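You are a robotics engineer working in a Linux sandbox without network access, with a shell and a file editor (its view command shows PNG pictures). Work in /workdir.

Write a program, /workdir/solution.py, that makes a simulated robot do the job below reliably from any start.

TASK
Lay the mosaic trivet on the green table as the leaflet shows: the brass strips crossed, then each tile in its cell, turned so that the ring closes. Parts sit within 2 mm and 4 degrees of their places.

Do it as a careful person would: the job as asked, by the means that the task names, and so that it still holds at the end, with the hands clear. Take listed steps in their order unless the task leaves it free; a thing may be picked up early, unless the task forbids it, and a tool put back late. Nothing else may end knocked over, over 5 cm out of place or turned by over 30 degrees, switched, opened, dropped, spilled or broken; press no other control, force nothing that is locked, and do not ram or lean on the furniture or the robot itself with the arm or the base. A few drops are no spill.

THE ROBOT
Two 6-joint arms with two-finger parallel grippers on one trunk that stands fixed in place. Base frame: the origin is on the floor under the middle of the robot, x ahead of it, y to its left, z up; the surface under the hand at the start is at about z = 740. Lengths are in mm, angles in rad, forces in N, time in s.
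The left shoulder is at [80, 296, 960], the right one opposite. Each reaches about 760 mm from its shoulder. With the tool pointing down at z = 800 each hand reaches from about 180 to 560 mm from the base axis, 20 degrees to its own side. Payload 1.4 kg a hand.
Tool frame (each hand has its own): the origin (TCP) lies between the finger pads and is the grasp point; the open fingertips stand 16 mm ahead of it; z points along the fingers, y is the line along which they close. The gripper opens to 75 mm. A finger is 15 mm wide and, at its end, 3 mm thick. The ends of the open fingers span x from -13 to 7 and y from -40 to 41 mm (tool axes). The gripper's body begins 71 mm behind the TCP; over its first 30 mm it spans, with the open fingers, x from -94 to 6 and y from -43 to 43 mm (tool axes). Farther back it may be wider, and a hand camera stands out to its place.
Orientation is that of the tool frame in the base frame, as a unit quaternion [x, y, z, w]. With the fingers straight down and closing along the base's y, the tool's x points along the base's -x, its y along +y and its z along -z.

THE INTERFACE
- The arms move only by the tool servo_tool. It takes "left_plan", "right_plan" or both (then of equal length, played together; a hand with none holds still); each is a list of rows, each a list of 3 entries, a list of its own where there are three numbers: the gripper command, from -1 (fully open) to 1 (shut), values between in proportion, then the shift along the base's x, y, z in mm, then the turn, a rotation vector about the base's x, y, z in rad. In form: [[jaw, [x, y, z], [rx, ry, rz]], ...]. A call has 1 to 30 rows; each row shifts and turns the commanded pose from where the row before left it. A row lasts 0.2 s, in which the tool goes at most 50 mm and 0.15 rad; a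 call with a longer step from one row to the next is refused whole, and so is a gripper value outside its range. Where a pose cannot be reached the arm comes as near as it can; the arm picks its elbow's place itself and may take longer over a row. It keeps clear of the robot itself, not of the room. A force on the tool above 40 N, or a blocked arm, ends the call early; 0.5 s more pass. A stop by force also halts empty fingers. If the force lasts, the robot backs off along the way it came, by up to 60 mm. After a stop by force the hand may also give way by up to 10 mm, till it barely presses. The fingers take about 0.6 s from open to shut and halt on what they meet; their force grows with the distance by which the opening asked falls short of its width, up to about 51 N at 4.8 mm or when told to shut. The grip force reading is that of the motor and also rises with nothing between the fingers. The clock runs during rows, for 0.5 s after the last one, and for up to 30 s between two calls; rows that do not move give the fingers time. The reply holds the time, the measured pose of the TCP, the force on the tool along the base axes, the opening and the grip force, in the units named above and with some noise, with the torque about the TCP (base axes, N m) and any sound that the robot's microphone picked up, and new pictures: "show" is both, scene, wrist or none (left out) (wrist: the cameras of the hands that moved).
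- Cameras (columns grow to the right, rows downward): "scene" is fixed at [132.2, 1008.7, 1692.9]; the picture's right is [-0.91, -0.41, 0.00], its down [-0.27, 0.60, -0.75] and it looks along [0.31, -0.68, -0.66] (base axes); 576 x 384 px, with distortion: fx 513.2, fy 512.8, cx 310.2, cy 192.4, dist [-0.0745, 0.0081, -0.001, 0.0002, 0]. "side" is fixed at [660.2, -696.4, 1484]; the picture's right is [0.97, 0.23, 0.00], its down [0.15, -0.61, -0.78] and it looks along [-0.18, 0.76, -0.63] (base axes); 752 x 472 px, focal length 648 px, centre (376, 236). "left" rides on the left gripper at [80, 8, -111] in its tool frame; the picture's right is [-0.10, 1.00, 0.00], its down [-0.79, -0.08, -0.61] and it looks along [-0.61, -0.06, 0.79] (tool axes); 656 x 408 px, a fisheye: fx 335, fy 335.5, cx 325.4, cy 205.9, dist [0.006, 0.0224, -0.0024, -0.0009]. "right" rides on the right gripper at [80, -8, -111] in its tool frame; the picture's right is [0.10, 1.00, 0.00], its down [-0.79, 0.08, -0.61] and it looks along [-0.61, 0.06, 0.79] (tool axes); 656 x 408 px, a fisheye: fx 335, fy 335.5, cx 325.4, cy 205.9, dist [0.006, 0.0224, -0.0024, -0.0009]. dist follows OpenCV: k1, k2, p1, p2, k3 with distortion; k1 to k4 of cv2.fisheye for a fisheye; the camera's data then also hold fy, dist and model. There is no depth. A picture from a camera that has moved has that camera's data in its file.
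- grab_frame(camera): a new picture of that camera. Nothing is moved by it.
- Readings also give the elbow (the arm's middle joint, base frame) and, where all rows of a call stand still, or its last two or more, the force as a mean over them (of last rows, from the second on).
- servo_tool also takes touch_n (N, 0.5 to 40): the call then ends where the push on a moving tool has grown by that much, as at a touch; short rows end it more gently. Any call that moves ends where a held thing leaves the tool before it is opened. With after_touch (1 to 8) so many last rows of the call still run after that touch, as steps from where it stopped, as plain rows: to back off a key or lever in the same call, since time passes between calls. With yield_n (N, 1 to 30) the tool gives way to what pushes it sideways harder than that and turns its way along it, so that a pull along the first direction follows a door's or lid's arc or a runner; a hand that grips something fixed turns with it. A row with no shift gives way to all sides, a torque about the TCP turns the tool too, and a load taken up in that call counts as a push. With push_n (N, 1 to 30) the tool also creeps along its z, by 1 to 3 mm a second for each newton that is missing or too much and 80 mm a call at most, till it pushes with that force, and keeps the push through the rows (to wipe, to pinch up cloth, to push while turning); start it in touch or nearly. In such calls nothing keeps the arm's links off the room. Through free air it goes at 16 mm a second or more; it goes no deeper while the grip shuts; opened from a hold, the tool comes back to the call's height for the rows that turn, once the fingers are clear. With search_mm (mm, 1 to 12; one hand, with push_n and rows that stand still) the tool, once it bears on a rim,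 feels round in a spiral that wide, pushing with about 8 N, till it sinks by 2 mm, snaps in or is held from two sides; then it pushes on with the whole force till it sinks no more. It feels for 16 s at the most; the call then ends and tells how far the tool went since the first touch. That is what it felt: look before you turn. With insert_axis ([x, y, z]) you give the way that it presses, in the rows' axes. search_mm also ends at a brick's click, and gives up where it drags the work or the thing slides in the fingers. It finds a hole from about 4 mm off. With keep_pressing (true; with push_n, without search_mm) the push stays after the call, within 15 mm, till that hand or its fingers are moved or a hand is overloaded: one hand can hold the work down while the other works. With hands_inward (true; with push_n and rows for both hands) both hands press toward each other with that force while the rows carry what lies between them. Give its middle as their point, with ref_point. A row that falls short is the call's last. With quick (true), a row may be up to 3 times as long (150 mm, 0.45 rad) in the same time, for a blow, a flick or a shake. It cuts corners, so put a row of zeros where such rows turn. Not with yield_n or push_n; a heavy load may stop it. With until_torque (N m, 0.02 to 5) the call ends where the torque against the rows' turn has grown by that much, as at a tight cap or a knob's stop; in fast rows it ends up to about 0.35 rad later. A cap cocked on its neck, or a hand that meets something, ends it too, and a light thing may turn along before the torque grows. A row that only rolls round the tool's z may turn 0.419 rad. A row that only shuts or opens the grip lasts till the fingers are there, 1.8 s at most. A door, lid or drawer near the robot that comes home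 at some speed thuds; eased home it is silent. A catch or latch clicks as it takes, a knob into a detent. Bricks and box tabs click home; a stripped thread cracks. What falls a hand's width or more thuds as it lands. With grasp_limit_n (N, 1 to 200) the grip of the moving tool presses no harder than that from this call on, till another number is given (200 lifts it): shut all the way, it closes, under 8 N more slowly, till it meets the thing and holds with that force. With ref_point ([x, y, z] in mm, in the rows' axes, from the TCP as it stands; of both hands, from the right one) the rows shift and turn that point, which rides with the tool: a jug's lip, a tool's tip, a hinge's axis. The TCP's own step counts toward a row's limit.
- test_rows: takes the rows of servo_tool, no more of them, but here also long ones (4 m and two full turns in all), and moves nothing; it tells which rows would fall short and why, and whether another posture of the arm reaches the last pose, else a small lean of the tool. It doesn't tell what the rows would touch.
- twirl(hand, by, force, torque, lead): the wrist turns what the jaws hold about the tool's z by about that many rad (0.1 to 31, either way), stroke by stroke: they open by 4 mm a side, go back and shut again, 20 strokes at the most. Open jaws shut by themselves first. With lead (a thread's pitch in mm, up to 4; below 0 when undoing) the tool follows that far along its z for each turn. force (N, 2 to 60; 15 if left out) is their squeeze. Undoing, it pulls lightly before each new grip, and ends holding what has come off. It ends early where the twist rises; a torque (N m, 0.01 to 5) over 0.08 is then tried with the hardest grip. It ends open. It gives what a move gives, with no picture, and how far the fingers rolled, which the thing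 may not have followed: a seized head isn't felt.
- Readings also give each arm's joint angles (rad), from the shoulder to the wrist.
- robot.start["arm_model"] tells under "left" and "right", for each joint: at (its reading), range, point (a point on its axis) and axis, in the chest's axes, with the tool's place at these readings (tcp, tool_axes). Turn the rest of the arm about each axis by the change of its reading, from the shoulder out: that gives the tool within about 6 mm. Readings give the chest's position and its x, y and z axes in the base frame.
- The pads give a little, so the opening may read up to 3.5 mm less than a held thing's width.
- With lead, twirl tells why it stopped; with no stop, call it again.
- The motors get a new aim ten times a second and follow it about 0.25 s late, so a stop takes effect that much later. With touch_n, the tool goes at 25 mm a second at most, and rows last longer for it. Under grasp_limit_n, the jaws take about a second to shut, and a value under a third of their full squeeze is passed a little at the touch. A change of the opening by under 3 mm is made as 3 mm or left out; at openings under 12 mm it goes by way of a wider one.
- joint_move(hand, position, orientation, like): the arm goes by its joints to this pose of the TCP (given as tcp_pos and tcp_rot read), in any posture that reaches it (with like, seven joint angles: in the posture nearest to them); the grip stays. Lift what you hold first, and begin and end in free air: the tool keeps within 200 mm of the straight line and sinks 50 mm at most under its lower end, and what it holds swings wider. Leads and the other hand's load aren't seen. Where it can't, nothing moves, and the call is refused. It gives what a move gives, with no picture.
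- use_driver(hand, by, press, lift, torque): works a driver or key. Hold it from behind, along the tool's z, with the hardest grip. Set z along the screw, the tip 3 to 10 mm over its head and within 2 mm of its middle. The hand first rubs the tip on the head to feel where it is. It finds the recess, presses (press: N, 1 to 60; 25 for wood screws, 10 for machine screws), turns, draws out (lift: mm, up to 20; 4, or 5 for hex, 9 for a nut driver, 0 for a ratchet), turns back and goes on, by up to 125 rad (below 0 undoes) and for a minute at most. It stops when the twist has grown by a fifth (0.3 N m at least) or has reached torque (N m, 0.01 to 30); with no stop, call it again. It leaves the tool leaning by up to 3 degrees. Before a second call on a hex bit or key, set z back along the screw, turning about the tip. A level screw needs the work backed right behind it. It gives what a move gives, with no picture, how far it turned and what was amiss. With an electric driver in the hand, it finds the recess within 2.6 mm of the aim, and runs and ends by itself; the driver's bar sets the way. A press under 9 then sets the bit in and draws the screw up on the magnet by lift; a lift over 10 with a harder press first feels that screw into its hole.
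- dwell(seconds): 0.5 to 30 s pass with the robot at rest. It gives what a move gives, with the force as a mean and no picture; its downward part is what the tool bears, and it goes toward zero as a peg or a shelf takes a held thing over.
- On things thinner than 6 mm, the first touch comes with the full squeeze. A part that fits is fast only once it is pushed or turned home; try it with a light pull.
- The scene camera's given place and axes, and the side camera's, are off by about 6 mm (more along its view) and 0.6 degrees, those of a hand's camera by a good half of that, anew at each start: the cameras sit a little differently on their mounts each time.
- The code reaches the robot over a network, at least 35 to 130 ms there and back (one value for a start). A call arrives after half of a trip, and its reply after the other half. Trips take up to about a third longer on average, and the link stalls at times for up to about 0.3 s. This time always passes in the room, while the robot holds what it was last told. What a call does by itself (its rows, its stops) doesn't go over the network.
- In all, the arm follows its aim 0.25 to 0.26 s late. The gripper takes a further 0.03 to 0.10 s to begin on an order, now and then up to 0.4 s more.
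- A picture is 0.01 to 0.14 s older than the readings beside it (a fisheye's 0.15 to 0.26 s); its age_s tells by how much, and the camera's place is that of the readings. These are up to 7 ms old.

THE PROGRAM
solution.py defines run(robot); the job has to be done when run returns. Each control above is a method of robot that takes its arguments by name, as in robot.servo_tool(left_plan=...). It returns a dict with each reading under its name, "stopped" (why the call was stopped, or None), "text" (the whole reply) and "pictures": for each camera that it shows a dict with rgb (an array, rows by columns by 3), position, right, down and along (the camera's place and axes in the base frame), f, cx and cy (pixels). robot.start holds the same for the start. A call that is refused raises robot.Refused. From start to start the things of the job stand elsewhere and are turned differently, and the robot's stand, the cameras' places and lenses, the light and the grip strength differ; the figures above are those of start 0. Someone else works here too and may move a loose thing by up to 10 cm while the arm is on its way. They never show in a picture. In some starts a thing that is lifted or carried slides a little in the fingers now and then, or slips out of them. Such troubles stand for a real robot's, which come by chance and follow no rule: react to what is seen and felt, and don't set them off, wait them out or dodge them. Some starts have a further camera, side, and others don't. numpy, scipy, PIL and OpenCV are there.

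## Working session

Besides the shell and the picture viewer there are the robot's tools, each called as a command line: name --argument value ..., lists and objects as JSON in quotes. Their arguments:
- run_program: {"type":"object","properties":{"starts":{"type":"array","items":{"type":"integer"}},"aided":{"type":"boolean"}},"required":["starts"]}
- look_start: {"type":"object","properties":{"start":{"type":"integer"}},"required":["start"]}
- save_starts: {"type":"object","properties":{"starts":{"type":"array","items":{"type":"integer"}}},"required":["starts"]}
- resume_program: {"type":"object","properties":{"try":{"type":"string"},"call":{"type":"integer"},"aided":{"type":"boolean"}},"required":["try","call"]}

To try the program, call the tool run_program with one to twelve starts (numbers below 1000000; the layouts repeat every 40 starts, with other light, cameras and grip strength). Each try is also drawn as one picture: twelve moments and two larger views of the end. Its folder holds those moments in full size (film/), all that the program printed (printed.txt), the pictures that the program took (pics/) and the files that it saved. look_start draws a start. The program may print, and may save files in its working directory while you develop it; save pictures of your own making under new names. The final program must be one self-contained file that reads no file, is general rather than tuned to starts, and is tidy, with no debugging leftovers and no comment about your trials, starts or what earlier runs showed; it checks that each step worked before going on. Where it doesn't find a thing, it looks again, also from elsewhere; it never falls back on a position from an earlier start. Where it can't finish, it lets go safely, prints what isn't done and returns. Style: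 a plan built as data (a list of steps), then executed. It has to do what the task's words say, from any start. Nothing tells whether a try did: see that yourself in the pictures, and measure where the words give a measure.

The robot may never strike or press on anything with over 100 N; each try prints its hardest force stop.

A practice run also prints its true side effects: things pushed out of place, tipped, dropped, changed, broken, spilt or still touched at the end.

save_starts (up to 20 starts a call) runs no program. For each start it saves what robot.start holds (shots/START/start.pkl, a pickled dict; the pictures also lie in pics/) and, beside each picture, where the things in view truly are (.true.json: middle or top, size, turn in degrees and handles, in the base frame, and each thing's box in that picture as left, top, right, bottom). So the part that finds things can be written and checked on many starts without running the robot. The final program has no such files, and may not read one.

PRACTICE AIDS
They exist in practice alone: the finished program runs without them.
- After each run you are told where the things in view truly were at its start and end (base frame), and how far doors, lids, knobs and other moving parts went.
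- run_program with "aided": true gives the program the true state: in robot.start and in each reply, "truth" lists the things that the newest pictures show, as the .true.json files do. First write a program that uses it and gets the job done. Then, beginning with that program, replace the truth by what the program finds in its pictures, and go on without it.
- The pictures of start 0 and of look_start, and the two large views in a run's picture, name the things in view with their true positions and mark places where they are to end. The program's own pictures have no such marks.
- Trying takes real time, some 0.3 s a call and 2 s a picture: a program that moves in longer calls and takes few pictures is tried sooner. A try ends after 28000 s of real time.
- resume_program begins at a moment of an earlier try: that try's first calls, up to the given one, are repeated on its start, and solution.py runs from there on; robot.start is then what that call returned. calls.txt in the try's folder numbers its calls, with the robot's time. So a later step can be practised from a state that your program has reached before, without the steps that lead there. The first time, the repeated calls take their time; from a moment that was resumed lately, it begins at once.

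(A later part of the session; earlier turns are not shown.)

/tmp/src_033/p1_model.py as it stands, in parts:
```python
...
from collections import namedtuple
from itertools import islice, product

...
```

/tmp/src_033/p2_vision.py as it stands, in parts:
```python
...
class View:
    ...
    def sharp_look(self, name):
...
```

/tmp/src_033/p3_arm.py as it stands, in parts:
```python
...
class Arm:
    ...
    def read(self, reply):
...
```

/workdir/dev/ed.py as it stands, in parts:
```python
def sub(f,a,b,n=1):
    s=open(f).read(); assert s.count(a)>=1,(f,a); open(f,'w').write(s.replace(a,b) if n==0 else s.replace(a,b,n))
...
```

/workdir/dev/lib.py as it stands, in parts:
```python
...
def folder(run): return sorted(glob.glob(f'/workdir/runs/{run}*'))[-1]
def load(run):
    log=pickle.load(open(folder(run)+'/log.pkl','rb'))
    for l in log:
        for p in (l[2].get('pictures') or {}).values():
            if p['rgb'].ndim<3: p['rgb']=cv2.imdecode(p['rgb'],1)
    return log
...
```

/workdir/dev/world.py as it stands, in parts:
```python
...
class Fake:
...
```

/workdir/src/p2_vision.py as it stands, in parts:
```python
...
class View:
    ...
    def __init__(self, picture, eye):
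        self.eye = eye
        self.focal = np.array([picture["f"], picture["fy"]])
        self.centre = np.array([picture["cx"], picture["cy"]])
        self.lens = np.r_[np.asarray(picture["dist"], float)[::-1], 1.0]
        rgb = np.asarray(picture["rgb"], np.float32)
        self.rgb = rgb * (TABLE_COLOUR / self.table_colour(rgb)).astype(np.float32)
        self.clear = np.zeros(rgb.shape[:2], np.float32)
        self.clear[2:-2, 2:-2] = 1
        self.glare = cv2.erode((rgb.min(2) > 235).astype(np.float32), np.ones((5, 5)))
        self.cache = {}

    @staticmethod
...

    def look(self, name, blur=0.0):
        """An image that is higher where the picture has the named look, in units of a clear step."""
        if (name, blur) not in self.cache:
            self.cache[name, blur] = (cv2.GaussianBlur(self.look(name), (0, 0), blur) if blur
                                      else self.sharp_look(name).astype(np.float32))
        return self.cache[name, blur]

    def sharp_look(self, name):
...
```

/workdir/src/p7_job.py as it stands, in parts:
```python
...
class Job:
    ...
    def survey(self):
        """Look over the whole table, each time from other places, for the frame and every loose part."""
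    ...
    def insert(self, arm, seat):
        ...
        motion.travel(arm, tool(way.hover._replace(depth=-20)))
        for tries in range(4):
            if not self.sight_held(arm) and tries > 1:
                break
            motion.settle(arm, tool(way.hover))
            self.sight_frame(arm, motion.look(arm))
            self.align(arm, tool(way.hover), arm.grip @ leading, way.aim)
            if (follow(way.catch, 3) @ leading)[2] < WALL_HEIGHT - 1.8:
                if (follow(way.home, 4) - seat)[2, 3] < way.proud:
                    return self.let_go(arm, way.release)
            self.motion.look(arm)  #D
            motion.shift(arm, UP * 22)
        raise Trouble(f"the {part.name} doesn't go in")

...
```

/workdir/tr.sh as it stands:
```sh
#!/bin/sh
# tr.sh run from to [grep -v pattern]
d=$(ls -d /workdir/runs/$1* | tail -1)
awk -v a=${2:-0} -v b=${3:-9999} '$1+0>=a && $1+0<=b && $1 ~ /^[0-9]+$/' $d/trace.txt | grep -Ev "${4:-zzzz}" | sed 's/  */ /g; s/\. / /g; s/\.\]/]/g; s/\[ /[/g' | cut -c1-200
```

```bash
cd /workdir; dmesg 2>/dev/null | grep -i -E "oom|killed" | tail -5; cat dev/t45.py; cd dev; python t45.py 033 | tail -50
```

```text
import re,glob,numpy as np
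rows=[]
num=lambda s:[np.array(g.split(),float) for g in re.findall(r'\[([^\[\]]*)\]',s)]
import sys
for run in sorted(sum((glob.glob('../runs/%s_*'%p) for p in sys.argv[1:]),[])):
    try: lines=open(run+'/trace.txt').read().split('\n')
    except: continue
    cur=None
    for l in lines:
        if ' move ' in l or 'STEP' in l:
            if cur and cur['went']: rows.append(cur)
            cur=dict(run=run[8:],n=l.split()[0],name=l.split()[2],went=[],seat=[],tr=0,lean=re.search(r'lean (\S+)',l).group(1),back=re.search(r'back (\S+)',l).group(1)) if ' move ' in l and 'tile' in l and 'True' in l else None
        elif cur is not None:
            if 'SEAT' in l: cur['seat'].append(num(l)[2].max())
            if 'TROUBLE' in l: cur['tr']=l
            if 'went lead' in l: cur['went'].append(num(l))
    if cur and cur['went']: rows.append(cur)
z=np.array([c['went'][-1][1][2] for c in rows]); print(len(z),np.histogram(z,np.arange(-1,9))[0])
for c in rows:
    w=c['went'][-1]
    if w[1][2]>4.6 or c['tr'] or len(c['went'])>2 or len(c['seat'])>1: print(c['run'],c['n'],c['name'],c['lean'],c['back'],len(c['went']),w[1],w[2],w[3],[float(x) for x in c['seat']],c['tr'])
46 [ 0  0  3  8  3 14 13  4  1]
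033_start1 128 black 10 0 2 [-0.3 -2.2  6.6] [ 0.2 -0.8 -0.1] [-1. -1.] [1.0] 0
033_start1 180 teal 10 0 2 [ 2.1 -0.8  5.3] [ 0.5 -0.1 -0.1] [ 1. -1.] [1.2] 0
033_start1 200 red 35 12 2 [1.9 1.4 5.5] [1.3 0.3 0.4] [ 1. -1.] [1.8] 0
033_start1 254 brown 10 0 2 [ 1.3 -0.3  5.3] [-0.6 -0.7 -0.2] [-1.  1.] [0.7] 0
033_start1 319 green 20 0 2 [ 1.5 -0.7  5.7] [ 0.2 -1.2  0.2] [-1. -1.] [0.7] 0
033_start13 206 black 10 0 2 [ 0.  -0.2  5.8] [ 0.5 -0.6  0.2] [-1. -1.] [0.4] 0
033_start13 261 teal 10 0 2 [ 1.5 -0.7  4.8] [0.4 0.4 0.1] [ 1. -1.] [0.5] 0
033_start13 294 red 20 0 2 [2.1 0.6 4.7] [ 0.6  0.5 -0. ] [ 1. -1.] [1.3] 0
033_start13 346 brown 19 0 2 [0.5 0.9 5. ] [ 1.  -0.7  0.2] [-1. -1.] [0.6] 0
033_start13 378 yellow 10 0 8 [ 0.9 -1.1  7.9] [ 0.3 -1.  -0.1] [-1. -1.] [] 416 TROUBLE the yellow tile doesn't go in
033_start13 443 yellow 20 0 2 [-0.  -0.9  5.3] [-1.  -0.6  0. ] [-1.  1.] [3.7, 1.6] 0
033_start13 482 green 20 0 2 [ 0.7 -1.5  6.6] [ 0.2 -0.8  0.1] [-1. -1.] [1.1] 0
033_start2 136 black 10 0 4 [ 0.6 -1.3  2.2] [ 0.6 -0.6  0. ] [-1. -1.] [0.9] 0
033_start2 227 teal 10 0 2 [ 1.7 -1.6  5.3] [ 0.1 -0.1 -0. ] [ 1. -1.] [0.5] 0
033_start2 269 orange 28 12 3 [ 0.8 -1.8  4.7] [ 0.3 -0.9  0.1] [-1. -1.] [0.8] 0
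033_start2 309 brown 10 0 2 [-0.7  0.5  6.3] [ 0.6 -0.3  0.5] [-1. -1.] [0.6] 0
033_start2 440 blue 28 0 2 [2.3 1.  5.7] [-0.7 -1.2  0. ] [-1.  1.] [0.5] 0
033_start3 176 teal 20 0 2 [-0.2 -1.1  4.9] [-1.  -0.9 -0.1] [-1.  1.] [1.2] 0
033_start3 343 green 28 0 3 [-0.6 -1.9  2.5] [ 0.3 -0.6 -0. ] [-1. -1.] [0.8] 0
033_start3 382 blue 28 0 2 [ 0.9 -0.7  4.8] [-0.4 -1.  -0.2] [-1.  1.] [0.6] 0
033_start8 122 black 10 0 2 [-0.8 -2.1  5.3] [ 0.  -0.4 -0.2] [-1. -1.] [1.0] 0
033_start8 142 purple 28 0 2 [2.1 0.9 5. ] [ 1.2 -1.3 -0.2] [-1. -1.] [0.5] 0
033_start8 176 teal 28 0 5 [ 0.9 -2.2  5.3] [-1.2 -0.9 -0.3] [-1.  1.] [1.3] 0
033_start8 225 red 10 0 2 [-0.   0.5  2.2] [-0.4 -0.7 -0.2] [-1.  1.] [5.1, 1.1] 0
033_start8 277 orange 28 0 2 [ 2.5 -2.7  5.3] [ 0.1 -1.5  0.3] [-1. -1.] [1.1] 0
033_start8 297 brown 28 12 2 [ 0.4 -1.3  6. ] [ 1.1 -0.4 -0.3] [-1. -1.] [1.0] 0
```

```bash
cd /workdir/dev; for r in 028 029 030 033; do python t45.py $r | head -1; done; cd ..; for r in 029 030 033; do for d in runs/${r}_*; do [ -f $d/trace.txt ] && python - $d <<'E'
import sys,re,numpy as np
num=lambda s:[np.array(g.split(),float) for g in re.findall(r'\[([^\[\]]*)\]',s)]
L=open(sys.argv[1]+'/trace.txt').read().split('\n')
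t=[num(l) for l in L if 'went lead' in l and abs(num(l)[2][:2]).max()<2.2 and np.count_nonzero(num(l)[3])==2]
s=[num(l) for l in L if 'went lead' in l and abs(num(l)[2][:2]).max()<1.5 and np.count_nonzero(num(l)[3])==1]
seat=[num(l)[0][2] for l in L if 'SEAT' in l]
print(sys.argv[1], 'tile z %.1f +- %.1f'%(np.median([x[1][2] for x in t]),np.std([x[1][2] for x in t])) if t else '', 'strip z %.1f'%np.median([x[1][2] for x in s]), 'seat z %.1f'%np.median(seat))
E
done; done
```

```text
0 [0 0 0 0 0 0 0 0 0]
36 [ 0  0  1  5 11 12  4  3  0]
50 [ 0  1  0  3 14 17  9  6  0]
46 [ 0  0  3  8  3 14 13  4  1]
runs/029_start15 tile z 3.6 +- 1.4 strip z -0.4 seat z -0.1
runs/029_start26 tile z 4.3 +- 1.0 strip z -0.2 seat z -0.3
runs/029_start4 tile z 3.6 +- 0.6 strip z 0.0 seat z -0.4
runs/029_start6 tile z 4.0 +- 1.4 strip z 0.1 seat z 0.0
runs/030_start10 tile z 4.0 +- 1.4 strip z 1.9 seat z -0.1
runs/030_start11 tile z 4.6 +- 0.6 strip z 0.6 seat z 0.0
runs/030_start12 tile z 4.4 +- 1.6 strip z -0.2 seat z -0.1
runs/030_start5 tile z 3.7 +- 0.6 strip z 1.1 seat z -0.1
runs/030_start8 tile z 5.2 +- 1.5 strip z 0.1 seat z 0.0
runs/030_start9 tile z 4.8 +- 0.8 strip z -0.1 seat z -0.2
runs/033_start1 tile z 5.3 +- 1.6 strip z -0.2 seat z -0.1
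runs/033_start13 tile z 5.3 +- 1.4 strip z 0.6 seat z -0.1
runs/033_start2 tile z 4.0 +- 1.6 strip z 0.7 seat z -0.2
runs/033_start3 tile z 3.5 +- 1.0 strip z -0.1 seat z -0.2
runs/033_start8 tile z 5.2 +- 1.6 strip z -0.6 seat z -0.1
```

```bash
cd /workdir; sed -n 95,319p src/p1_model.py
```

```text
def step_between(first, second):
    relative = inverse(first) @ second
    return np.r_[relative[:3, 3], turn_vector(relative[:3, :3])]


def world_step(first, second):
    """The shift and the turn, in the base's axes, from one pose to another."""
    return np.r_[second[:3, 3] - first[:3, 3], turn_vector(second[:3, :3] @ first[:3, :3].T)]


def heading(frame):
    return np.arctan2(frame[1, 0], frame[0, 0])


def uppermost(frame):
    """The quarter turns about a pose's x that make its z point most nearly up."""
    return spin(np.pi / 2 * round(np.arctan2(-frame[2, 1], frame[2, 2]) / (np.pi / 2)), AHEAD)


def levelled(frame):
    return pose(frame[:3, 3]) @ spin(heading(frame)) @ inverse(uppermost(frame))


def unit(vectors):
    return vectors / np.maximum(np.linalg.norm(vectors, axis=-1, keepdims=True), 1e-9)


def squared_up(axes):
    left, _, right = np.linalg.svd(np.asarray(axes, float))
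    return left @ right


def spread(shift, tilt, yaw, height=None):
    """Covariance of a pose in its own axes, from standard deviations in mm and degrees."""
    turns = np.radians([tilt, tilt, yaw])
    return np.diag(np.r_[shift, shift, shift if height is None else height, turns] ** 2)


def in_axes(covariance, axes):
    """A pose's covariance, rewritten for other axes (the columns of the given matrix)."""
    both = np.kron(np.eye(2), axes)
    return both.T @ covariance @ both


# ---------------------------------------------------------------------------- outlines

# Points on edges, each with the edge's direction, a direction to the side that the named
# look belongs to, and a weight.
Edges = namedtuple("Edges", "points along inward looks weights")


def edge_line(start, end, inward, look, count, weight=1.0):
    start, end = np.asarray(start, float), np.asarray(end, float)
    share = (np.arange(count)[:, None] + 0.5) / count
    return Edges(start + (end - start) * share, np.tile(unit(end - start), (count, 1)),
                 np.tile(inward, (count, 1)), np.full(count, look), np.full(count, weight))


def joined(edge_sets):
    return Edges(*(np.concatenate(field) for field in zip(*edge_sets)))


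def chosen(edges, keep):
    return Edges(*(field[keep] for field in edges))


def carried(edges, frame):
    axes = frame[:3, :3].T
    return edges._replace(points=apply(frame, edges.points), along=edges.along @ axes,
                          inward=edges.inward @ axes)


def box_outline(half, eye, look, counts, chamfer, weights=(1, 1, 1)):
    """The silhouette, seen from eye, of a box whose top edges are chamfered."""
    lines = []
    axes = np.eye(3)
    for axis, first, second in product(range(3), (-1, 1), (-1, 1)):
        faces = [axes[(axis + 1) % 3] * first, axes[(axis + 2) % 3] * second]
        middle = (faces[0] + faces[1]) * half
        facing = [face @ (eye - middle) for face in faces]
        if (facing[0] > 0) == (facing[1] > 0):
            continue
        seen, hidden = faces if facing[0] > 0 else faces[::-1]
        if middle[2] > 0:
            middle = middle - chamfer * (seen if sum(facing) > 0 else hidden)
        reach = axes[axis] * (half[axis] - 0.7)
        lines.append(edge_line(middle - reach, middle + reach, -hidden, look, counts[axis],
                               weights[axis]))
    return joined(lines)


def stones(pattern):
    return np.array([[stone == "#" for stone in row] for row in PATTERNS[pattern]])


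def pattern_edges(pattern):
    """The borders between white and coloured stones."""
    white = stones(pattern)
    lines = []
    for (row, column), (down, right) in product(np.argwhere(white), ((0, 1), (1, 0), (0, -1), (-1, 0))):
        if 0 <= row + down < 13 and 0 <= column + right < 13 and not white[row + down, column + right]:
            middle = np.array([(6 - row - down / 2) * STONE, (6 - column - right / 2) * STONE, TILE_HALF[2]])
            reach = np.array([right, -down, 0]) * STONE / 2
            lines.append(edge_line(middle - reach, middle + reach, (down, right, 0), "white", 1))
    return joined(lines)


PATTERN_EDGES = {pattern: pattern_edges(pattern) for pattern in PATTERNS}


def hidden_by(boxes, eye, points):
    """Which points lie behind any of the boxes (pose, half size), as seen from eye."""
    hidden = np.zeros(len(points), bool)
    for frame, half in boxes:
        local = inverse(frame)
        start = apply(local, eye)
        way = apply(local, points) - start + 1e-9
        low, high = (-half - start) / way, (half - start) / way
        enter, leave = np.minimum(low, high).max(1), np.maximum(low, high).min(1)
        hidden |= (enter < leave) & (leave > 0) & (enter < 1 - 1.0 / np.linalg.norm(way, axis=1))
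    return hidden


class Tile:
    half = TILE_HALF

    def __init__(self, colour):
        self.name = f"{colour} tile"
        self.colour = colour
        self.pattern, quarters, _ = TILES[colour]
        cell = np.multiply(CELLS[self.pattern], PITCH)
        self.home = spin(quarters * np.pi / 2) @ pose((*cell, TILE_HALF[2]))
        self.pose = None
        self.seat = None

    def edges(self, eye):
        look = "dark" if self.colour == "black" else self.colour
        outline = box_outline(self.half, eye, look, (12, 12, 3), 0.6)
        return joined([outline, PATTERN_EDGES[self.pattern]]) if eye[2] > self.half[2] else outline


class Strip:
    """A brass strip. Its x runs along it and its z points to the notched side."""
    half = STRIP_HALF
    name = "brass strip"

    def __init__(self, where):
        self.pose = where
        self.seat = None
        self.inspected = False

    @property
    def flat(self):
        return abs(self.pose[2, 1]) > abs(self.pose[2, 2])

    def edges(self, eye):
        return box_outline(self.half, eye, "glinting brass", (36, 2, 3), 0.8, (1, 3, 2))


class Frame:
    """The trivet's frame, with whatever has been seated in it."""
    wall_half = np.array([(WALL_OUTER - WALL_INNER) / 2, WALL_OUTER, WALL_HEIGHT / 2])
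    walls = [spin(quarter * np.pi / 2) @ pose(((WALL_OUTER + WALL_INNER) / 2, 0, WALL_HEIGHT / 2))
             for quarter in range(4)]

    def __init__(self):
        self.pose = None
        self.parts = []

    def take_in(self, part, seat):
        part.seat = seat
        self.parts.append(part)

    def handle(self):
        return self.pose @ pose((HANDLE_MIDDLE - 10, 0, 0)), np.array([HANDLE_RADIUS + 10, HANDLE_RADIUS, WALL_HEIGHT])

    def boxes(self):
        return ([(wall, self.wall_half) for wall in self.walls]
                + [(part.seat, part.half) for part in self.parts])

    def edges(self, eye):
        found = []
        for wall in self.walls:
            edges = box_outline(self.wall_half, apply(inverse(wall), eye), "iron", (0, 44, 0), 0.9)
            outer, sideways = edges.points[:, 0] > 0, np.abs(edges.points[:, 1])
            at_handle = (wall is self.walls[0]) & (sideways < HANDLE_RADIUS)
            keep = np.where(outer, (edges.points[:, 2] > 0) & ~at_handle,
                            (sideways < WALL_INNER - 3) & (np.abs(sideways - PITCH / 2) > 4))
            edges = edges._replace(looks=np.where(outer, "iron", "grey"))
            found.append(carried(chosen(edges, keep), wall))
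        found += [carried(PATTERN_EDGES[part.pattern], part.seat)
                  for part in self.parts if isinstance(part, Tile)]
        edges = joined(found)
        cores = [(wall, self.wall_half - 0.95) for wall in self.walls]
        return chosen(edges, ~hidden_by(cores + self.boxes()[4:], eye, edges.points))


class Fingers:
    """The two fingers in the tool's axes. Corners are given for a finger whose pad is at y = 0."""
    tip_inner, tip_outer, tip_far = (6.3, 0, 16), (6.3, 2.6, 16), (-5.3, 0, 16)
    waist, shoulder, heel = (6.3, 7.45, -11.3), (6.4, 23.7, -50.6), (-54.8, 1.8, -39.5)

    def __init__(self, width):
        self.width = width

    def mirrored(self, points):
        one = np.asarray(points, float) + (0, self.width / 2, 0)
        return one, one * (1, -1, 1)

    def edges(self, eye):
        one = joined([edge_line((6.3, 0.9, 15.8), (6.3, 1.9, 15.8), -UP, "dark", 1, 3.0),
                      edge_line(self.tip_outer, self.waist, (0, -1, 0), "dark", 12),
                      chosen(edge_line(self.waist, self.shoulder, (0, -1, 0), "dark", 16), slice(1, 13)),
                      chosen(edge_line(self.tip_far, self.heel, (0, 1, 0), "dark", 24), slice(1, 20))])
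        one = carried(one, pose((0, self.width / 2, 0)))
        return joined([one, carried(one, np.diag([1.0, -1.0, 1.0, 1.0]))])

    def hulls(self):
        """Convex pieces that together cover the fingers and the gripper's body."""
        tip = [self.tip_inner, self.tip_outer, self.tip_far, self.waist, (6.3, 0, -11), (-30, 0, -11)]
        root = [self.waist, (6.3, 0, -11), (-30, 0, -11), self.shoulder, (7, 26, -62), (7, 0, -62),
                (-75, 0, -62)]
        body = list(product((-94, 8), np.linspace(-60, 60, 9), (-100, -59)))
        return [*self.mirrored(tip), *self.mirrored(root), np.array(body)]
```

```bash
cd /workdir; python - <<'E'
import re,glob,numpy as np
num=lambda s:[np.array(g.split(),float) for g in re.findall(r'\[([^\[\]]*)\]',s)]
for d in sorted(glob.glob('runs/02[5-9]_*')+glob.glob('runs/03*')):
    try: L=open(d+'/trace.txt').read().split('\n')
    except: continue
    for a,b in zip(L,L[1:]):
        if 'went lead' in a and 'went lead' in b:
            w=num(b)
            if np.count_nonzero(w[3])==2 and w[1][2]>6.4: print(d[5:],b.split()[0],num(a)[0],w[0],w[1],w[2],w[3])
E
python dev/pics2.py 033s13:393,400,407,415 z=1 c=2 raw
```

```text
(no output)
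```

View /workdir/view/a.png

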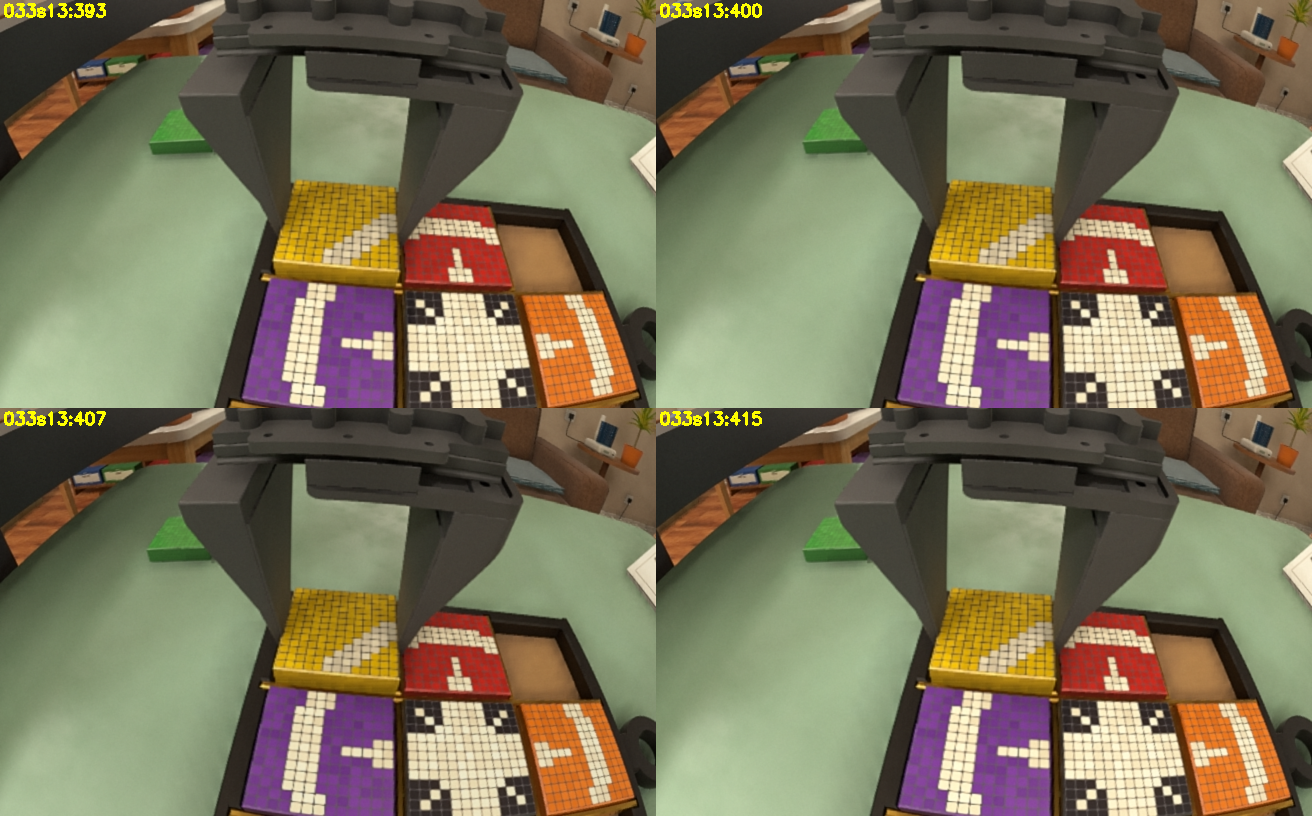

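```bash
cd /workdir; python - <<'E'
import re,glob,numpy as np
num=lambda s:[np.array(g.split(),float) for g in re.findall(r'\[([^\[\]]*)\]',s)]
for d in sorted(glob.glob('runs/02[5-9]_*')+glob.glob('runs/03*')):
    try: L=[l for l in open(d+'/trace.txt').read().split('\n') if 'glide' not in l]
    except: continue
    for a,b in zip(L,L[1:]):
        if 'went lead' in a and 'went lead' in b:
            w=num(b)
            if np.count_nonzero(w[3])==2 and w[1][2]>6.4: print(d[5:],b.split()[0],num(a)[0],w[0],w[1],w[2],w[3])
E
./tr.sh 033_start13 378 390 'glide'; ./tr.sh 033_start13 443 470 glide
```

```text
029_start6 465 [ 4.1 -0.9  4.4] [1.  2.  6.9] [1.1 2.2 7.4] [-0.5 -0.7  0.3] [-1.  1.]
030_start8 692 [-2.   2.7  6.9] [ 1.6 -0.3  6.4] [ 1.8 -0.2  7.2] [ 0.9  0.8 -0.4] [ 1. -1.]
030_start8 699 [-1.8  3.5  6.9] [ 0.6 -0.1  5.9] [ 0.6 -0.3  6.6] [1.1 0.7 0.1] [ 1. -1.]
030_start9 308 [3.  2.3 4.5] [ 1.8 -1.9  5.8] [ 1.7 -2.   6.5] [ 0.5 -1.  -0.1] [-1. -1.]
033_start1 144 [2.7 2.  5.9] [-0.3 -2.2  6.2] [-0.3 -2.2  6.6] [ 0.2 -0.8 -0.1] [-1. -1.]
033_start13 392 [4.3 3.3 6.3] [0.6 0.1 6.7] [ 0.6 -0.2  7.3] [ 0.3 -1.  -0.4] [-1. -1.]
033_start13 399 [1.3 1.6 4.8] [ 1.2 -0.4  7.2] [ 1.3 -0.6  7.9] [ 0.4 -1.1 -0.3] [-1. -1.]
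033_start13 406 [1.8 1.7 5.5] [ 1.1 -0.7  7. ] [ 1.  -0.8  7.6] [ 0.4 -1.  -0. ] [-1. -1.]
033_start13 414 [4.3 2.5 6.4] [ 1.  -1.   7.3] [ 0.9 -1.1  7.9] [ 0.3 -1.  -0.1] [-1. -1.]
033_start13 498 [4.7 2.2 6.4] [ 0.9 -1.5  6.2] [ 0.7 -1.5  6.6] [ 0.2 -0.8  0.1] [-1. -1.]
033_start8 192 [ 3.2 -4.4  4.5] [ 0.8 -0.5  7.6] [ 0.6 -0.5  8.5] [-1.1 -1.  -0.1] [-1.  1.]
378 move yellow tile right cost 9.6 True lean 10 back 0 twist 0 from [271 -56] to [426 -36]
380 part sup 0.82 vis 1.00 [-0.2 -0 -0.5] [0.3 -0.5 -0.1]
383 part sup 0.76 vis 1.00 [-0.9 -0.6 -0.4] [-0.5 0.5 -0.3]
383 align [-2.8 0.6 -1 0.5]
384 width 49.0
387 held sup 0.81 vis 0.72 [0.2 1.8 2.3] [0.5 -0.2 -0.2]
387 frame sup 0.95 vis 0.49 chi 0.8
389 frame sup 0.95 vis 0.55 chi 0.9
389 align [-2.9 0.5 -3.6 0.1]
390 align [-1.1 0 -2.3 -0.2]
443 frame sup 1.00 vis 1.00 chi 2.7
443 frame sup 1.00 vis 1.00 chi 1.6
443 frame sup 0.91 vis 0.58 chi 1.2
443 frame sup 0.90 vis 0.96 chi 2.4
443 frame sup 0.89 vis 0.60 chi 9.3
443 frame sup 0.93 vis 1.00 chi 1.5
443 frame sup 0.83 vis 0.49 chi 4.1
443 frame sup 0.82 vis 0.61 chi 2.7
443 frame 6 [482.2 -90.4 752.4] 0.043454564128828484 [42 0.2 -6.7 1.5]
443 strip? 0.24 0.36 0.80 [565 -96 754.3] [[80, 100], [80, 100]]
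443 strip? 0.00 0.28 0.17 [519.7 -89.4 744.6] [[17, 7], [2, 13]]
443 strip? 0.01 0.26 0.26 [351.8 -53.9 753.5] [[18, 7], [26, 15]]
443 strips []
443 tiles {'black': [480.0, -90.0, 765.0], 'orange': [538.0, -92.0, 764.0], 'red': [481.0, -34.0, 764.0], 'purple': [427.0, -91.0, 764.0], 'teal': [481.0, -145.0, 764.0], 'green': [299.0, 71.0, 747.0]
443 errors [array([-3., 9., -5., -27., 6., 16., -7., 2., 4]), array([-3., 8., -5., -59., -5., -80., -16., 1., 4])]
443 move yellow tile left cost 9.8 True lean 20 back 0 twist 0 from [305 -63] to [428 -36]
447 part sup 0.88 vis 1.00 [-3 2.2 3 ] [-1.9 -0.3 -0.6]
450 part sup 0.84 vis 1.00 [0.2 0.5 -0.4] [0.7 -0.1 -0.1]
450 align [-2.2 1.5 3.9 0 ]
451 align [-0.9 -0.4 -1.2 0 ]
452 width 49.0
455 held sup 0.74 vis 0.74 [0 -0.8 0.5] [0.1 -0.1 -0.5]
455 frame sup 0.87 vis 0.64 chi 2.5
457 frame sup 0.86 vis 0.68 chi 2.2
457 align [-2.5 -0.3 -0.7 0.1]
458 align [-2.8 -1.9 -3 -0.1]
459 align [-1 -0.7 -0.6 0.1]
460 went lead [2 -2 4.7] [1.4 -1.2 8.6] [-4.5 -4.5 0.2] [-1 1] 49.0
461 went lead [0 -1 4.6] [-0 -0.9 5.3] [-1 -0.6 0 ] [-1 1] 49.0
465 frame sup 0.88 vis 0.77 chi 2.2
465 SEAT sup 0.56 vis 0.71 [0.1 0.1 3 ] [-1.6 0.2 -0.2] [0.2 0.4 3.7]
468 frame sup 0.82 vis 0.83 chi 1.8
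468 SEAT sup 0.69 vis 0.65 [-0.6 0.2 -0 ] [-1.3 -2.3 1.3] [1.4 1 1.6]
468 STEP green tile
468 move green tile left cost 11.7 False lean 10 back 0 twist 0 from [299 71] to [375 120]
```

```bash
cd /workdir; export PYTHONPATH=dev:$PYTHONPATH; python - <<'E'
from ed import *
sub(J,'''[2, 3] < way.proud:''','''[2, 3] < way.proud * (1 + 0.08 * tries):''')
E
cd dev; cat > t49.py <<'E'
from world import *
import resource,tracemalloc
log=pickle.load(open(folder(sys.argv[1])+'/log.pkl','rb'))[:30]
for l in log:
    for p in (l[2].get('pictures') or {}).values():
        if p['rgb'].ndim<3: p['rgb']=cv2.imdecode(p['rgb'],1)
print('rss',resource.getrusage(0).ru_maxrss/1e3)
tracemalloc.start()
job=Job(Fake(log))
for name in ['find_frame','find_tiles','find_strips','redraw_clutter']:
    def wrap(name,f):
        def g(*a):
            t=time.process_time();tracemalloc.reset_peak(); r=f(*a); print(name,'%.1f s'%(time.process_time()-t),[round(x/1e6) for x in tracemalloc.get_traced_memory()]); return r
        return g
    setattr(job.world,name,wrap(name,getattr(job.world,name)))
job.survey()
print('rss',resource.getrusage(0).ru_maxrss/1e3)
E
python t49.py 033_start1; sed -n 120,204p ../src/p2_vision.py
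```

```text
rss 152.836
find_frame 8.2 s [282, 292]
find_tiles 20.3 s [523, 553]
find_tiles 0.0 s [523, 523]
find_tiles 0.0 s [523, 523]
redraw_clutter 0.0 s [523, 525]
find_strips 11.3 s [569, 651]
rss 764.548
    near = np.flatnonzero((np.abs(pixels - size / 2) < size / 2 + 30).all(1))
    if len(near) < 6:
        return where
    near = near[::1 + len(near) // 160]
    edges, normals, slopes = chosen(edges, near), normals[near], slopes[near]
    metric = slopes.T @ slopes / len(near)
    wander = np.sqrt(np.trace(metric @ covariance))
    blurs = [blur for blur in (4.0, 2.0, 1.0) if blur < wander / 2] or [1.0]
    prior = np.linalg.inv(covariance)
    local = inverse(view.eye) @ where
    steps = random.normal(size=(int(np.clip(80 * wander, 200, 1200)), 6)) @ np.linalg.cholesky(covariance).T
    steps[0] = 0
    for blur, stride in product(blurs, (1.0, 0.5)):
        turns = local[:3, :3] @ Rotation.from_rotvec(steps[:, 3:]).as_matrix()
        points = edges.points @ turns.transpose(0, 2, 1) + apply(local, steps[:, :3])[:, None]
        score = view.steps(edges.looks, view.pixels(points), normals, blur) @ edges.weights
        score = score / edges.weights.sum() - 0.004 * np.einsum("ki,ij,kj->k", steps, prior, steps)
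        best = steps[np.argsort(-score)[:10]]
        scatter = np.linalg.cholesky(np.linalg.inv(4 * prior + metric / (0.6 * blur * stride) ** 2))
        steps = np.vstack([best, np.repeat(best, 20, 0) + random.normal(size=(200, 6)) @ scatter.T])
    return stepped(where, best[0])


def nearest_edges(view, shape, reach):
    """For each outline point: how far inward the picture's edge lies, and whether there is one."""
    offsets = np.arange(-reach - 2.5, reach + 2.6, 0.5)
    line = shape.pixels[:, None] + offsets[:, None] * shape.normals[:, None]
    along = shape.normals[:, None, ::-1] * (1, -1)
    profile = np.mean([sample(view.rgb, line + side * along) for side in (-1, 0, 1)], 0)
    slope = ndimage.gaussian_filter1d(profile, 1.3, axis=1, order=1)
    strength = np.sqrt(slope ** 2 @ (0.3, 0.5, 0.2))[:, 4:-4]
    offsets, line = offsets[5:-5], line[:, 5:-5]
    before, peak, after = strength[:, :-2], strength[:, 1:-1], strength[:, 2:]
    agrees = view.steps(shape.edges.looks, line.swapaxes(0, 1), shape.normals, 0.5).T
    merit = ((peak >= before) & (peak > after) & (peak > 1.5) & (agrees > 0.05)) * (
        np.sqrt(peak) * (0.3 + agrees) * np.exp(-0.5 * (offsets / reach) ** 2))
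    at = np.arange(len(merit)), merit.argmax(1)
    bend = np.minimum(before[at] - 2 * peak[at] + after[at], -1e-6)
    return offsets[at[1]] + np.clip(0.25 * (before[at] - after[at]) / bend, -0.5, 0.5), merit[at] > 0


def refined(view, body, where, expected, covariance, boxes):
    """The fit that the nearest edges lead to from the given pose."""
    prior = np.linalg.inv(covariance)
    for reach in (3.0, 2.0, 1.5, 1.5):
        shape = outline(view, body, where, boxes)
        visible = (sample(view.clear, shape.pixels[None])[0] > 0.99) if len(shape.pixels) else np.zeros(0)
        if visible.sum() < 6:
            return Fit(expected, np.zeros((6, 6)), 0.0, 0.0)
        offsets, found = nearest_edges(view, shape, reach)
        # Blur widens whatever is bright, so each look gets an unknown common offset.
        widening = shape.edges.looks[:, None] == np.unique(shape.edges.looks)
        slopes = np.c_[shape.slopes, widening]
        weights = shape.edges.weights * found / 0.3 ** 2 / max(1.0, found.sum() / 40)
        stiffness = np.eye(slopes.shape[1]) / 0.3 ** 2
        stiffness[:6, :6] = prior
        pull = np.r_[prior @ step_between(where, expected), np.zeros(widening.shape[1])]
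        errors = offsets
        for _ in range(4):
            weighted = slopes.T * weights / (1 + (errors / (0.35 * reach)) ** 2)
            normal = weighted @ slopes + stiffness
            step = np.linalg.solve(normal, weighted @ offsets + pull)
            errors = offsets - slopes @ step
        where = stepped(where, step[:6])
    information = np.linalg.inv(np.linalg.inv(normal)[:6, :6]) - prior
    whole = len(body.edges(apply(inverse(where), view.eye[:3, 3])).points)
    met = found & (np.abs(errors) < 0.8)
    counted = visible & (met | (sample(view.glare, shape.pixels[None])[0] < 0.5))
    groups = counted & (np.abs(shape.edges.along[:, :2].T) > 0.7)
    overall = met[counted].sum() / max(counted.sum(), 1)
    weakest = min([overall] + [met[group].mean() for group in groups if group.sum() >= 12])
    return Fit(where, information, (overall + weakest) / 2, counted.sum() / whole)


def fit(view, body, expected, covariance, boxes=()):
    """Fit a body's pose to a picture, given where it is expected and how surely."""
    best = Fit(expected, np.zeros((6, 6)), 0.0, 0.0)
    for seed in range(3):
        where = search(view, body, expected, covariance, boxes, np.random.default_rng(seed))
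        seen = refined(view, body, where, expected, covariance, boxes)
        best = max(best, seen, key=lambda other: other.support * other.visible ** 0.3)
        if not 0.35 < best.support < 0.93:
            break
    dbg_fit(view, body, expected, covariance, boxes, best)  #D
    return best
```

```bash
cd /workdir; export PYTHONPATH=dev:$PYTHONPATH; sed -n 1,30p src/p1_model.py; python - <<'E'
from ed import *
sub(V,'''        self.cache = {}
''','')
sub(V,'''    def look(self, name, blur=0.0):
        """An image that is higher where the picture has the named look, in units of a clear step."""
        if (name, blur) not in self.cache:
            self.cache[name, blur] = (cv2.GaussianBlur(self.look(name), (0, 0), blur) if blur
                                      else self.sharp_look(name).astype(np.float32))
        return self.cache[name, blur]
''','''    @lru_cache(maxsize=36)
    def look(self, name, blur=0.0):
        """An image that is higher where the picture has the named look, in units of a clear step."""
        return cv2.GaussianBlur(self.look(name), (0, 0), blur) if blur else self.sharp_look(name).astype(np.float32)
''')
sub(MO,'''from itertools import''','''from functools import lru_cache
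from itertools import''')
E
grep -n "\.cache" src/*.py dev/*.py | head; cd dev; python t49.py 033_start1
```

```text
"""Lay the mosaic trivet: cross the brass strips in the frame, then set the nine tiles.

The hand cameras do all the seeing. Models of the frame, the parts and the fingers are
fitted to the edges in their pictures, and the frame doubles as the target on which the
arms are calibrated. Lengths are in mm and angles in rad unless a name says otherwise.
"""
from collections import namedtuple
from itertools import islice, product

import cv2
import numpy as np
from scipy import ndimage
from scipy.linalg import block_diag
from scipy.spatial.transform import Rotation

# ---------------------------------------------------------------------------- the job

# Places are given in the frame's axes: origin in the middle of the cork, x to the handle.
PITCH = 54.0
CORK_HEIGHT = 12.0
WALL_HEIGHT = 10.0
WALL_INNER, WALL_OUTER = 80.0, 89.0
HANDLE_MIDDLE, HANDLE_RADIUS = 118.0, 20.0
TILE_HALF = np.array([25.0, 25.0, 6.5])
STRIP_HALF = np.array([83.5, 1.5, 5.0])
STONE = 49.0 / 13

# The white stones of each pattern; the top row lies toward the tile's x, the left toward its y.
PATTERNS = {
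    "centre": ("....#####....", ".#..#####..#.", "..#.#####.#..", "...#######...",
dev/t2.py:17:    for a,q,v in shots: v.cache={}
rss 152.768
find_frame 7.6 s [136, 192]
find_tiles 20.4 s [136, 176]
find_tiles 0.0 s [136, 136]
find_tiles 0.0 s [136, 136]
redraw_clutter 0.0 s [137, 139]
find_strips 10.9 s [137, 245]
rss 366.052
```

```bash
cd /workdir; ./tr.sh 033_start2 364 379 'glide|frame sup'; echo; ./tr.sh 033_start8 243 255 'glide|frame sup'; echo; ./tr.sh 033_start8 176 208 'glide|frame sup'; grep -c . runs/033_start*/trace.txt; grep -h " move " runs/033_start{8,13}/trace.txt | sed 's/  */ /g' | cut -c1-120
```

```text
369 move green tile right cost 9.6 True lean 20 back 0 twist 0 from [340 120] to [534 -97]
373 part sup 0.84 vis 1.00 [-0.2 2.6 2.1] [0.5 -0.7 0.1]
376 part sup 0.77 vis 1.00 [-0.8 -0.6 2.1] [-0.6 1.1 -0 ]
376 align [1.3 0.2 -0.9 0.1]
377 width 48.8
378 STOPPED stopped in row 7 (right hand): the held thing left the tool; the commanded pose is now the measured one
378 TROUBLE stopped in row 7 (right hand): the held thing left the tool; the commanded pose is now the measured one

244 SEAT sup 0.70 vis 0.81 [0.3 0.4 1.6] [-7.5 -0.3 0.2] [1.5 0.4 5.1]
247 SEAT sup 0.84 vis 0.86 [-0.1 0.9 0.1] [0.5 0.5 0.4] [1.1 0.3 0.5]
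247 STEP orange tile
247 move orange tile left cost 21.7 False lean 50 back 13 twist 12 from [742 285] to [410 180]
249 part sup 0.94 vis 1.00 [-2.8 -0.3 0.8] [-0.2 0.5 0.2]
251 align [1.1 0.6 -1 0 ]
252 width 48.8
254 STOPPED stopped in row 7 (left hand): the held thing left the tool; the commanded pose is now the measured one
254 TROUBLE stopped in row 7 (left hand): the held thing left the tool; the commanded pose is now the measured one

176 move teal tile left cost 7.5 True lean 28 back 0 twist 0 from [376 181] to [480 -43]
179 part sup 0.85 vis 1.00 [3.2 1.1 -1.7] [0.1 1.2 0.1]
182 part sup 0.74 vis 0.96 [0.1 -1.2 0.5] [0.1 -0.4 -0 ]
182 align [-0.9 3.2 -1.6 0.1]
183 align [-0.5 -0.2 -1.9 -0.2]
184 width 48.8
187 held sup 0.81 vis 0.76 [1.7 -0.4 -1.1] [-0.3 -1.1 -0.2]
189 align [-2.2 -3.5 -3 -0 ]
190 align [-1.3 -1.6 -4.7 0.1]
191 went lead [3.2 -4.4 4.5] [2.4 -3.7 8.7] [-4.9 -4.9 -0.3] [-1 1] 48.8
192 went lead [0.8 -0.5 7.6] [0.6 -0.5 8.5] [-1.1 -1 -0.1] [-1 1] 48.8
195 held sup 0.78 vis 0.76 [-0.3 0.1 0.1] [0.2 0.1 0.4]
197 align [-0.5 -2.7 -2.5 0 ]
198 align [-1.2 0.3 0.2 0.2]
199 went lead [4.8 -3.8 9.3] [4 -3.2 13.4] [-4.7 -4.9 -0.1] [-1 1] 48.8
202 held sup 0.78 vis 0.76 [-0.7 0.1 0.4] [0 0.5 -0.1]
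204 align [-0.8 -0.6 1 -0.1]
205 went lead [3.1 -3 5.5] [2.3 -2.3 9.6] [-4.7 -4.7 -0 ] [-1 1] 48.8
206 went lead [1.1 -2.3 4.4] [0.9 -2.2 5.3] [-1.2 -0.9 -0.3] [-1 1] 48.8
runs/033_start1/trace.txt:352
runs/033_start13/trace.txt:501
runs/033_start2/trace.txt:458
runs/033_start3/trace.txt:394
runs/033_start8/trace.txt:388
 27 move brass strip right cost 0.8 True lean 28 back 8 twist 0 from [ 594. -292.] to [509. 9.]
 52 move brass strip right cost 2.9 True lean 28 back 50 twist 0 from [ 390. -310.] to [454. 11.]
 76 move brass strip right cost 4.3 True lean 20 back 12 twist 0 from [ 417. -198.] to [481. 38.]
 99 move brass strip right cost 3.6 True lean 10 back 14 twist 0 from [ 413. -235.] to [480. -16.]
122 move black tile left cost 9.3 True lean 10 back 0 twist 0 from [257. 173.] to [481. 11.]
142 move purple tile left cost 8.0 True lean 28 back 0 twist 0 from [609. 171.] to [427. 11.]
163 move teal tile left cost 10.7 False lean 0 back 0 twist 0 from [388. 324.] to [375. 180.]
176 move teal tile left cost 7.5 True lean 28 back 0 twist 0 from [376. 181.] to [480. -43.]
210 move red tile left cost 14.6 False lean 51 back 0 twist 0 from [672. -15.] to [340. 240.]
225 move red tile left cost 7.1 True lean 10 back 0 twist 0 from [344. 241.] to [478. 66.]
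247 move orange tile left cost 21.7 False lean 50 back 13 twist 12 from [742. 285.] to [410. 180.]
277 move orange tile left cost 10.9 True lean 28 back 0 twist 0 from [642. 255.] to [534. 10.]
297 move brown tile right cost 11.5 True lean 28 back 12 twist 0 from [275. 32.] to [426. -43.]
317 move yellow tile right cost 11.5 True lean 34 back 0 twist 0 from [ 637. -151.] to [426. 65.]
336 move green tile left cost 11.2 True lean 34 back 0 twist 0 from [502. 214.] to [533. -43.]
356 move blue tile right cost 11.3 True lean 35 back 0 twist 0 from [ 554. -138.] to [533. 65.]
 30 move brass strip right cost 14.7 False lean 20 back 14 twist 30 from [ 581. -405.] to [305. -60.]
 48 move brass strip right cost 0.2 True lean 10 back 14 twist 0 from [305. -60.] to [507. -91.]
 72 move brass strip right cost 35.1 False lean 28 back 50 twist 30 from [ 589. -439.] to [ 270. -120.]
 93 move brass strip right cost 0.2 True lean 10 back 14 twist 0 from [ 268. -128.] to [453. -90.]
116 move brass strip right cost 4.6 True lean 20 back 12 twist 0 from [ 455. -337.] to [480. -63.]
138 move brass strip right cost 3.4 True lean 20 back 12 twist 0 from [ 453. -373.] to [ 480. -117.]
168 move black tile left cost 15.8 False lean 46 back 13 twist 12 from [685. 195.] to [ 270. -120.]
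192 move black tile left cost 14.3 False lean 46 back 12 twist 0 from [682. 95.] to [305. -60.]
206 move black tile right cost 6.9 True lean 10 back 0 twist 0 from [306. -61.] to [480. -91.]
226 move purple tile left cost 7.4 True lean 28 back 0 twist 0 from [378. 186.] to [426. -90.]
246 move teal tile left cost 10.0 False lean 20 back 0 twist 0 from [571. 195.] to [ 305. -120.]
261 move teal tile right cost 7.1 True lean 10 back 0 twist 0 from [ 308. -121.] to [ 480. -145.]
280 move red tile right cost 10.7 False lean 35 back 0 twist 0 from [ 639. -352.] to [305. -60.]
294 move red tile right cost 7.3 True lean 20 back 0 twist 0 from [308. -57.] to [480. -36.]
313 move orange tile left cost 11.4 False lean 41 back 0 twist 0 from [611. 64.] to [305. -60.]
326 move orange tile right cost 7.2 True lean 20 back 0 twist 0 from [308. -61.] to [533. -90.]
346 move brown tile right cost 10.3 True lean 19 back 0 twist 0 from [398. 102.] to [ 426. -144.]
364 move yellow tile right cost 14.7 False lean 40 back 12 twist 0 from [ 666. -125.] to [270. -60.]
378 move yellow tile right cost 9.6 True lean 10 back 0 twist 0 from [271. -56.] to [426. -36.]
443 move yellow tile left cost 9.8 True lean 20 back 0 twist 0 from [305. -63.] to [428. -36.]
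468 move green tile left cost 11.7 False lean 10 back 0 twist 0 from [299. 71.] to [375. 120.]
482 move green tile right cost 9.5 True lean 20 back 0 twist 0 from [374. 121.] to [ 535. -144.]
502 move blue tile right cost 15.0 False lean 34 back 0 twist 0 from [ 663. -268.] to [305. -60.]
517 move blue tile left cost 11.6 True lean 35 back 0 twist 0 from [303. -65.] to [535. -36.]
```

```bash
cd /workdir; ./build.sh final; awk 'length>120{print FILENAME": "FNR": "length": "$0}' solution.py; python -m pyflakes solution.py 2>&1 | head; python - <<'E'
import ast,re
src=open('/workdir/solution.py').read()
t=ast.parse(src)
names=[]
for n in ast.walk(t):
    if isinstance(n,(ast.FunctionDef,ast.ClassDef)): names.append(n.name)
for n in t.body:
    if isinstance(n,ast.Assign):
        for x in n.targets:
            for y in ast.walk(x):
                if isinstance(y,ast.Name): names.append(y.id)
    if isinstance(n,(ast.Import,ast.ImportFrom)): names+=[a.asname or a.name for a in n.names]
for n in ast.walk(t):
    if isinstance(n,ast.Attribute) and isinstance(n.ctx,ast.Store): names.append(n.attr)
for n in sorted(set(names)):
    if len(re.findall(r'\b'+n+r'\b',src))<2: print('unused',n)
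E
grep -n -E "dbg|show\(|shot\(|#D" solution.py; sed -n 26,97p src/p1_model.py; sed -n 276,293p src/p7_job.py
```

```text
2086 solution.py
solution.py: 1297: 121:         """The shift, nearly square to one of its sides, that best draws in a tile from beyond the reach, if any does."""
python3.13: No module named pyflakes
STRIP_HALF = np.array([83.5, 1.5, 5.0])
STONE = 49.0 / 13

# The white stones of each pattern; the top row lies toward the tile's x, the left toward its y.
PATTERNS = {
    "centre": ("....#####....", ".#..#####..#.", "..#.#####.#..", "...#######...",
               "#############", "#############", "#############", "#############",
               "#############", "...#######...", "..#.#####.#..", ".#..#####..#.",
               "....#####...."),
    "edge": (".............", ".............", ".............", "..#########..",
             "#############", "#############", "##.........##", ".............",
             "......#......", "......#......", "......#......", ".....###.....",
             ".....###....."),
    "corner": (".............", ".............", ".............", ".............",
               ".............", "##...........", "###..........", "####.........",
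               ".####........", "..####.......", "...####......", "....####.....",
               ".....###....."),
}
CELLS = {"centre": (0, 0), "edge": (1, 0), "corner": (1, -1)}

# Each tile's pattern, the quarter turns that take it to its cell, and its colour.
TILES = {
    "black": ("centre", 0, (48, 48, 52)),
    "orange": ("edge", 0, (215, 115, 45)),
    "red": ("edge", 1, (185, 55, 50)),
    "purple": ("edge", 2, (110, 65, 145)),
    "teal": ("edge", 3, (50, 150, 150)),
    "green": ("corner", 0, (75, 150, 65)),
    "blue": ("corner", 1, (70, 100, 175)),
    "yellow": ("corner", 2, (215, 180, 55)),
    "brown": ("corner", 3, (112, 72, 52)),
}
TABLE_COLOUR = np.array([140.0, 165.0, 135.0])

# ---------------------------------------------------------------------------- poses

AHEAD, LEFT, UP = np.eye(3)


def turn(vector):
    return cv2.Rodrigues(np.asarray(vector, float))[0]


def turn_vector(matrix):
    return Rotation.from_matrix(matrix).as_rotvec()


def pose(place=(0, 0, 0), axes=np.eye(3)):
    result = np.eye(4)
    result[:3, :3], result[:3, 3] = axes, place
    return result


def spin(angle, axis=UP):
    return pose(axes=turn(np.multiply(axis, angle)))


def inverse(frame):
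    return pose(-frame[:3, :3].T @ frame[:3, 3], frame[:3, :3].T)


def apply(frame, points):
    return np.asarray(points, float) @ frame[:3, :3].T + frame[:3, 3]


def stepped(frame, step):
    """The pose after a shift and a turn in its own axes."""
    return frame @ pose(step[:3], turn(step[3:]))


def step_between(first, second):
    relative = inverse(first) @ second
        self.motion.travel(arm, next(tool for tool in tools if arm.solve(tool)[0][ELBOW] > 1.1))
        view = self.motion.look(arm)
        self.check_grip(arm)
        seen = fit(view, arm.held, arm.tool @ arm.grip, strip_doubt(3, 0.5, 6, 5, 0.5))
        show(view, arm.held, seen, (), "held")  #D
        dbg("    held sup %.2f vis %.2f" % (seen.support, seen.visible), dbg_step(arm.tool @ arm.grip, seen.pose))  #D
        if seen.support < 0.4:
            raise Trouble("the strip hasn't swung round")
        if not (self.sight_part(view, tile, spread(10, 2, 10, 3)) or self.world.find_again(tile, view)):
            raise Trouble(f"the {tile.name} isn't where it was")

    def rake(self, arm, tile, way):
        """Put the end of the held strip down behind the tile and draw the tile along the way."""
        along = unit(way)
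        behind = tile.pose[:3, 3] - along * (tile.half[0] / np.abs(along @ tile.pose[:3, :2]).max() + 9)

        def tool(slope, run, lift):
            overhang = -inward(arm, tile) * 2 * tile.half[2] / np.tan(np.radians(slope))
```

```bash
cd /workdir; sed -n 268,278p src/p7_job.py; grep -n "next(" src/p*.py | cut -c1-170
```

```text
        finally:
            motion.squeeze(arm, FIRM)
        self.check_grip(arm)

    def sight_from_rake(self, arm, tile):
        """Find the tile from a place that the arm reaches with ease, and see that the strip points down."""
        tools = (raking_pose(arm, tile.pose[:3, 3] + inward(arm, tile) * short + UP * 55, 62)
                 for short in range(60, 400, 20))
        self.motion.travel(arm, next(tool for tool in tools if arm.solve(tool)[0][ELBOW] > 1.1))
        view = self.motion.look(arm)
        self.check_grip(arm)
src/p5_planner.py:250:            ways.append(along * next((run for run in range(0, 60, 10)
src/p7_job.py:276:        self.motion.travel(arm, next(tool for tool in tools if arm.solve(tool)[0][ELBOW] > 1.1))
src/p7_job.py:296:        slope = next((slope for slope in (60, 55, 50, 45) if self.planner.strain(arm, tool(slope, 0, 15)) < 2), 40)
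src/p7_job.py:371:        taker = next(arm for arm in self.arms if arm is not giver)
src/p7_job.py:390:        first = next((depth for depth in range(-6, 20, 4) if finds_strip(depth)), None)
```

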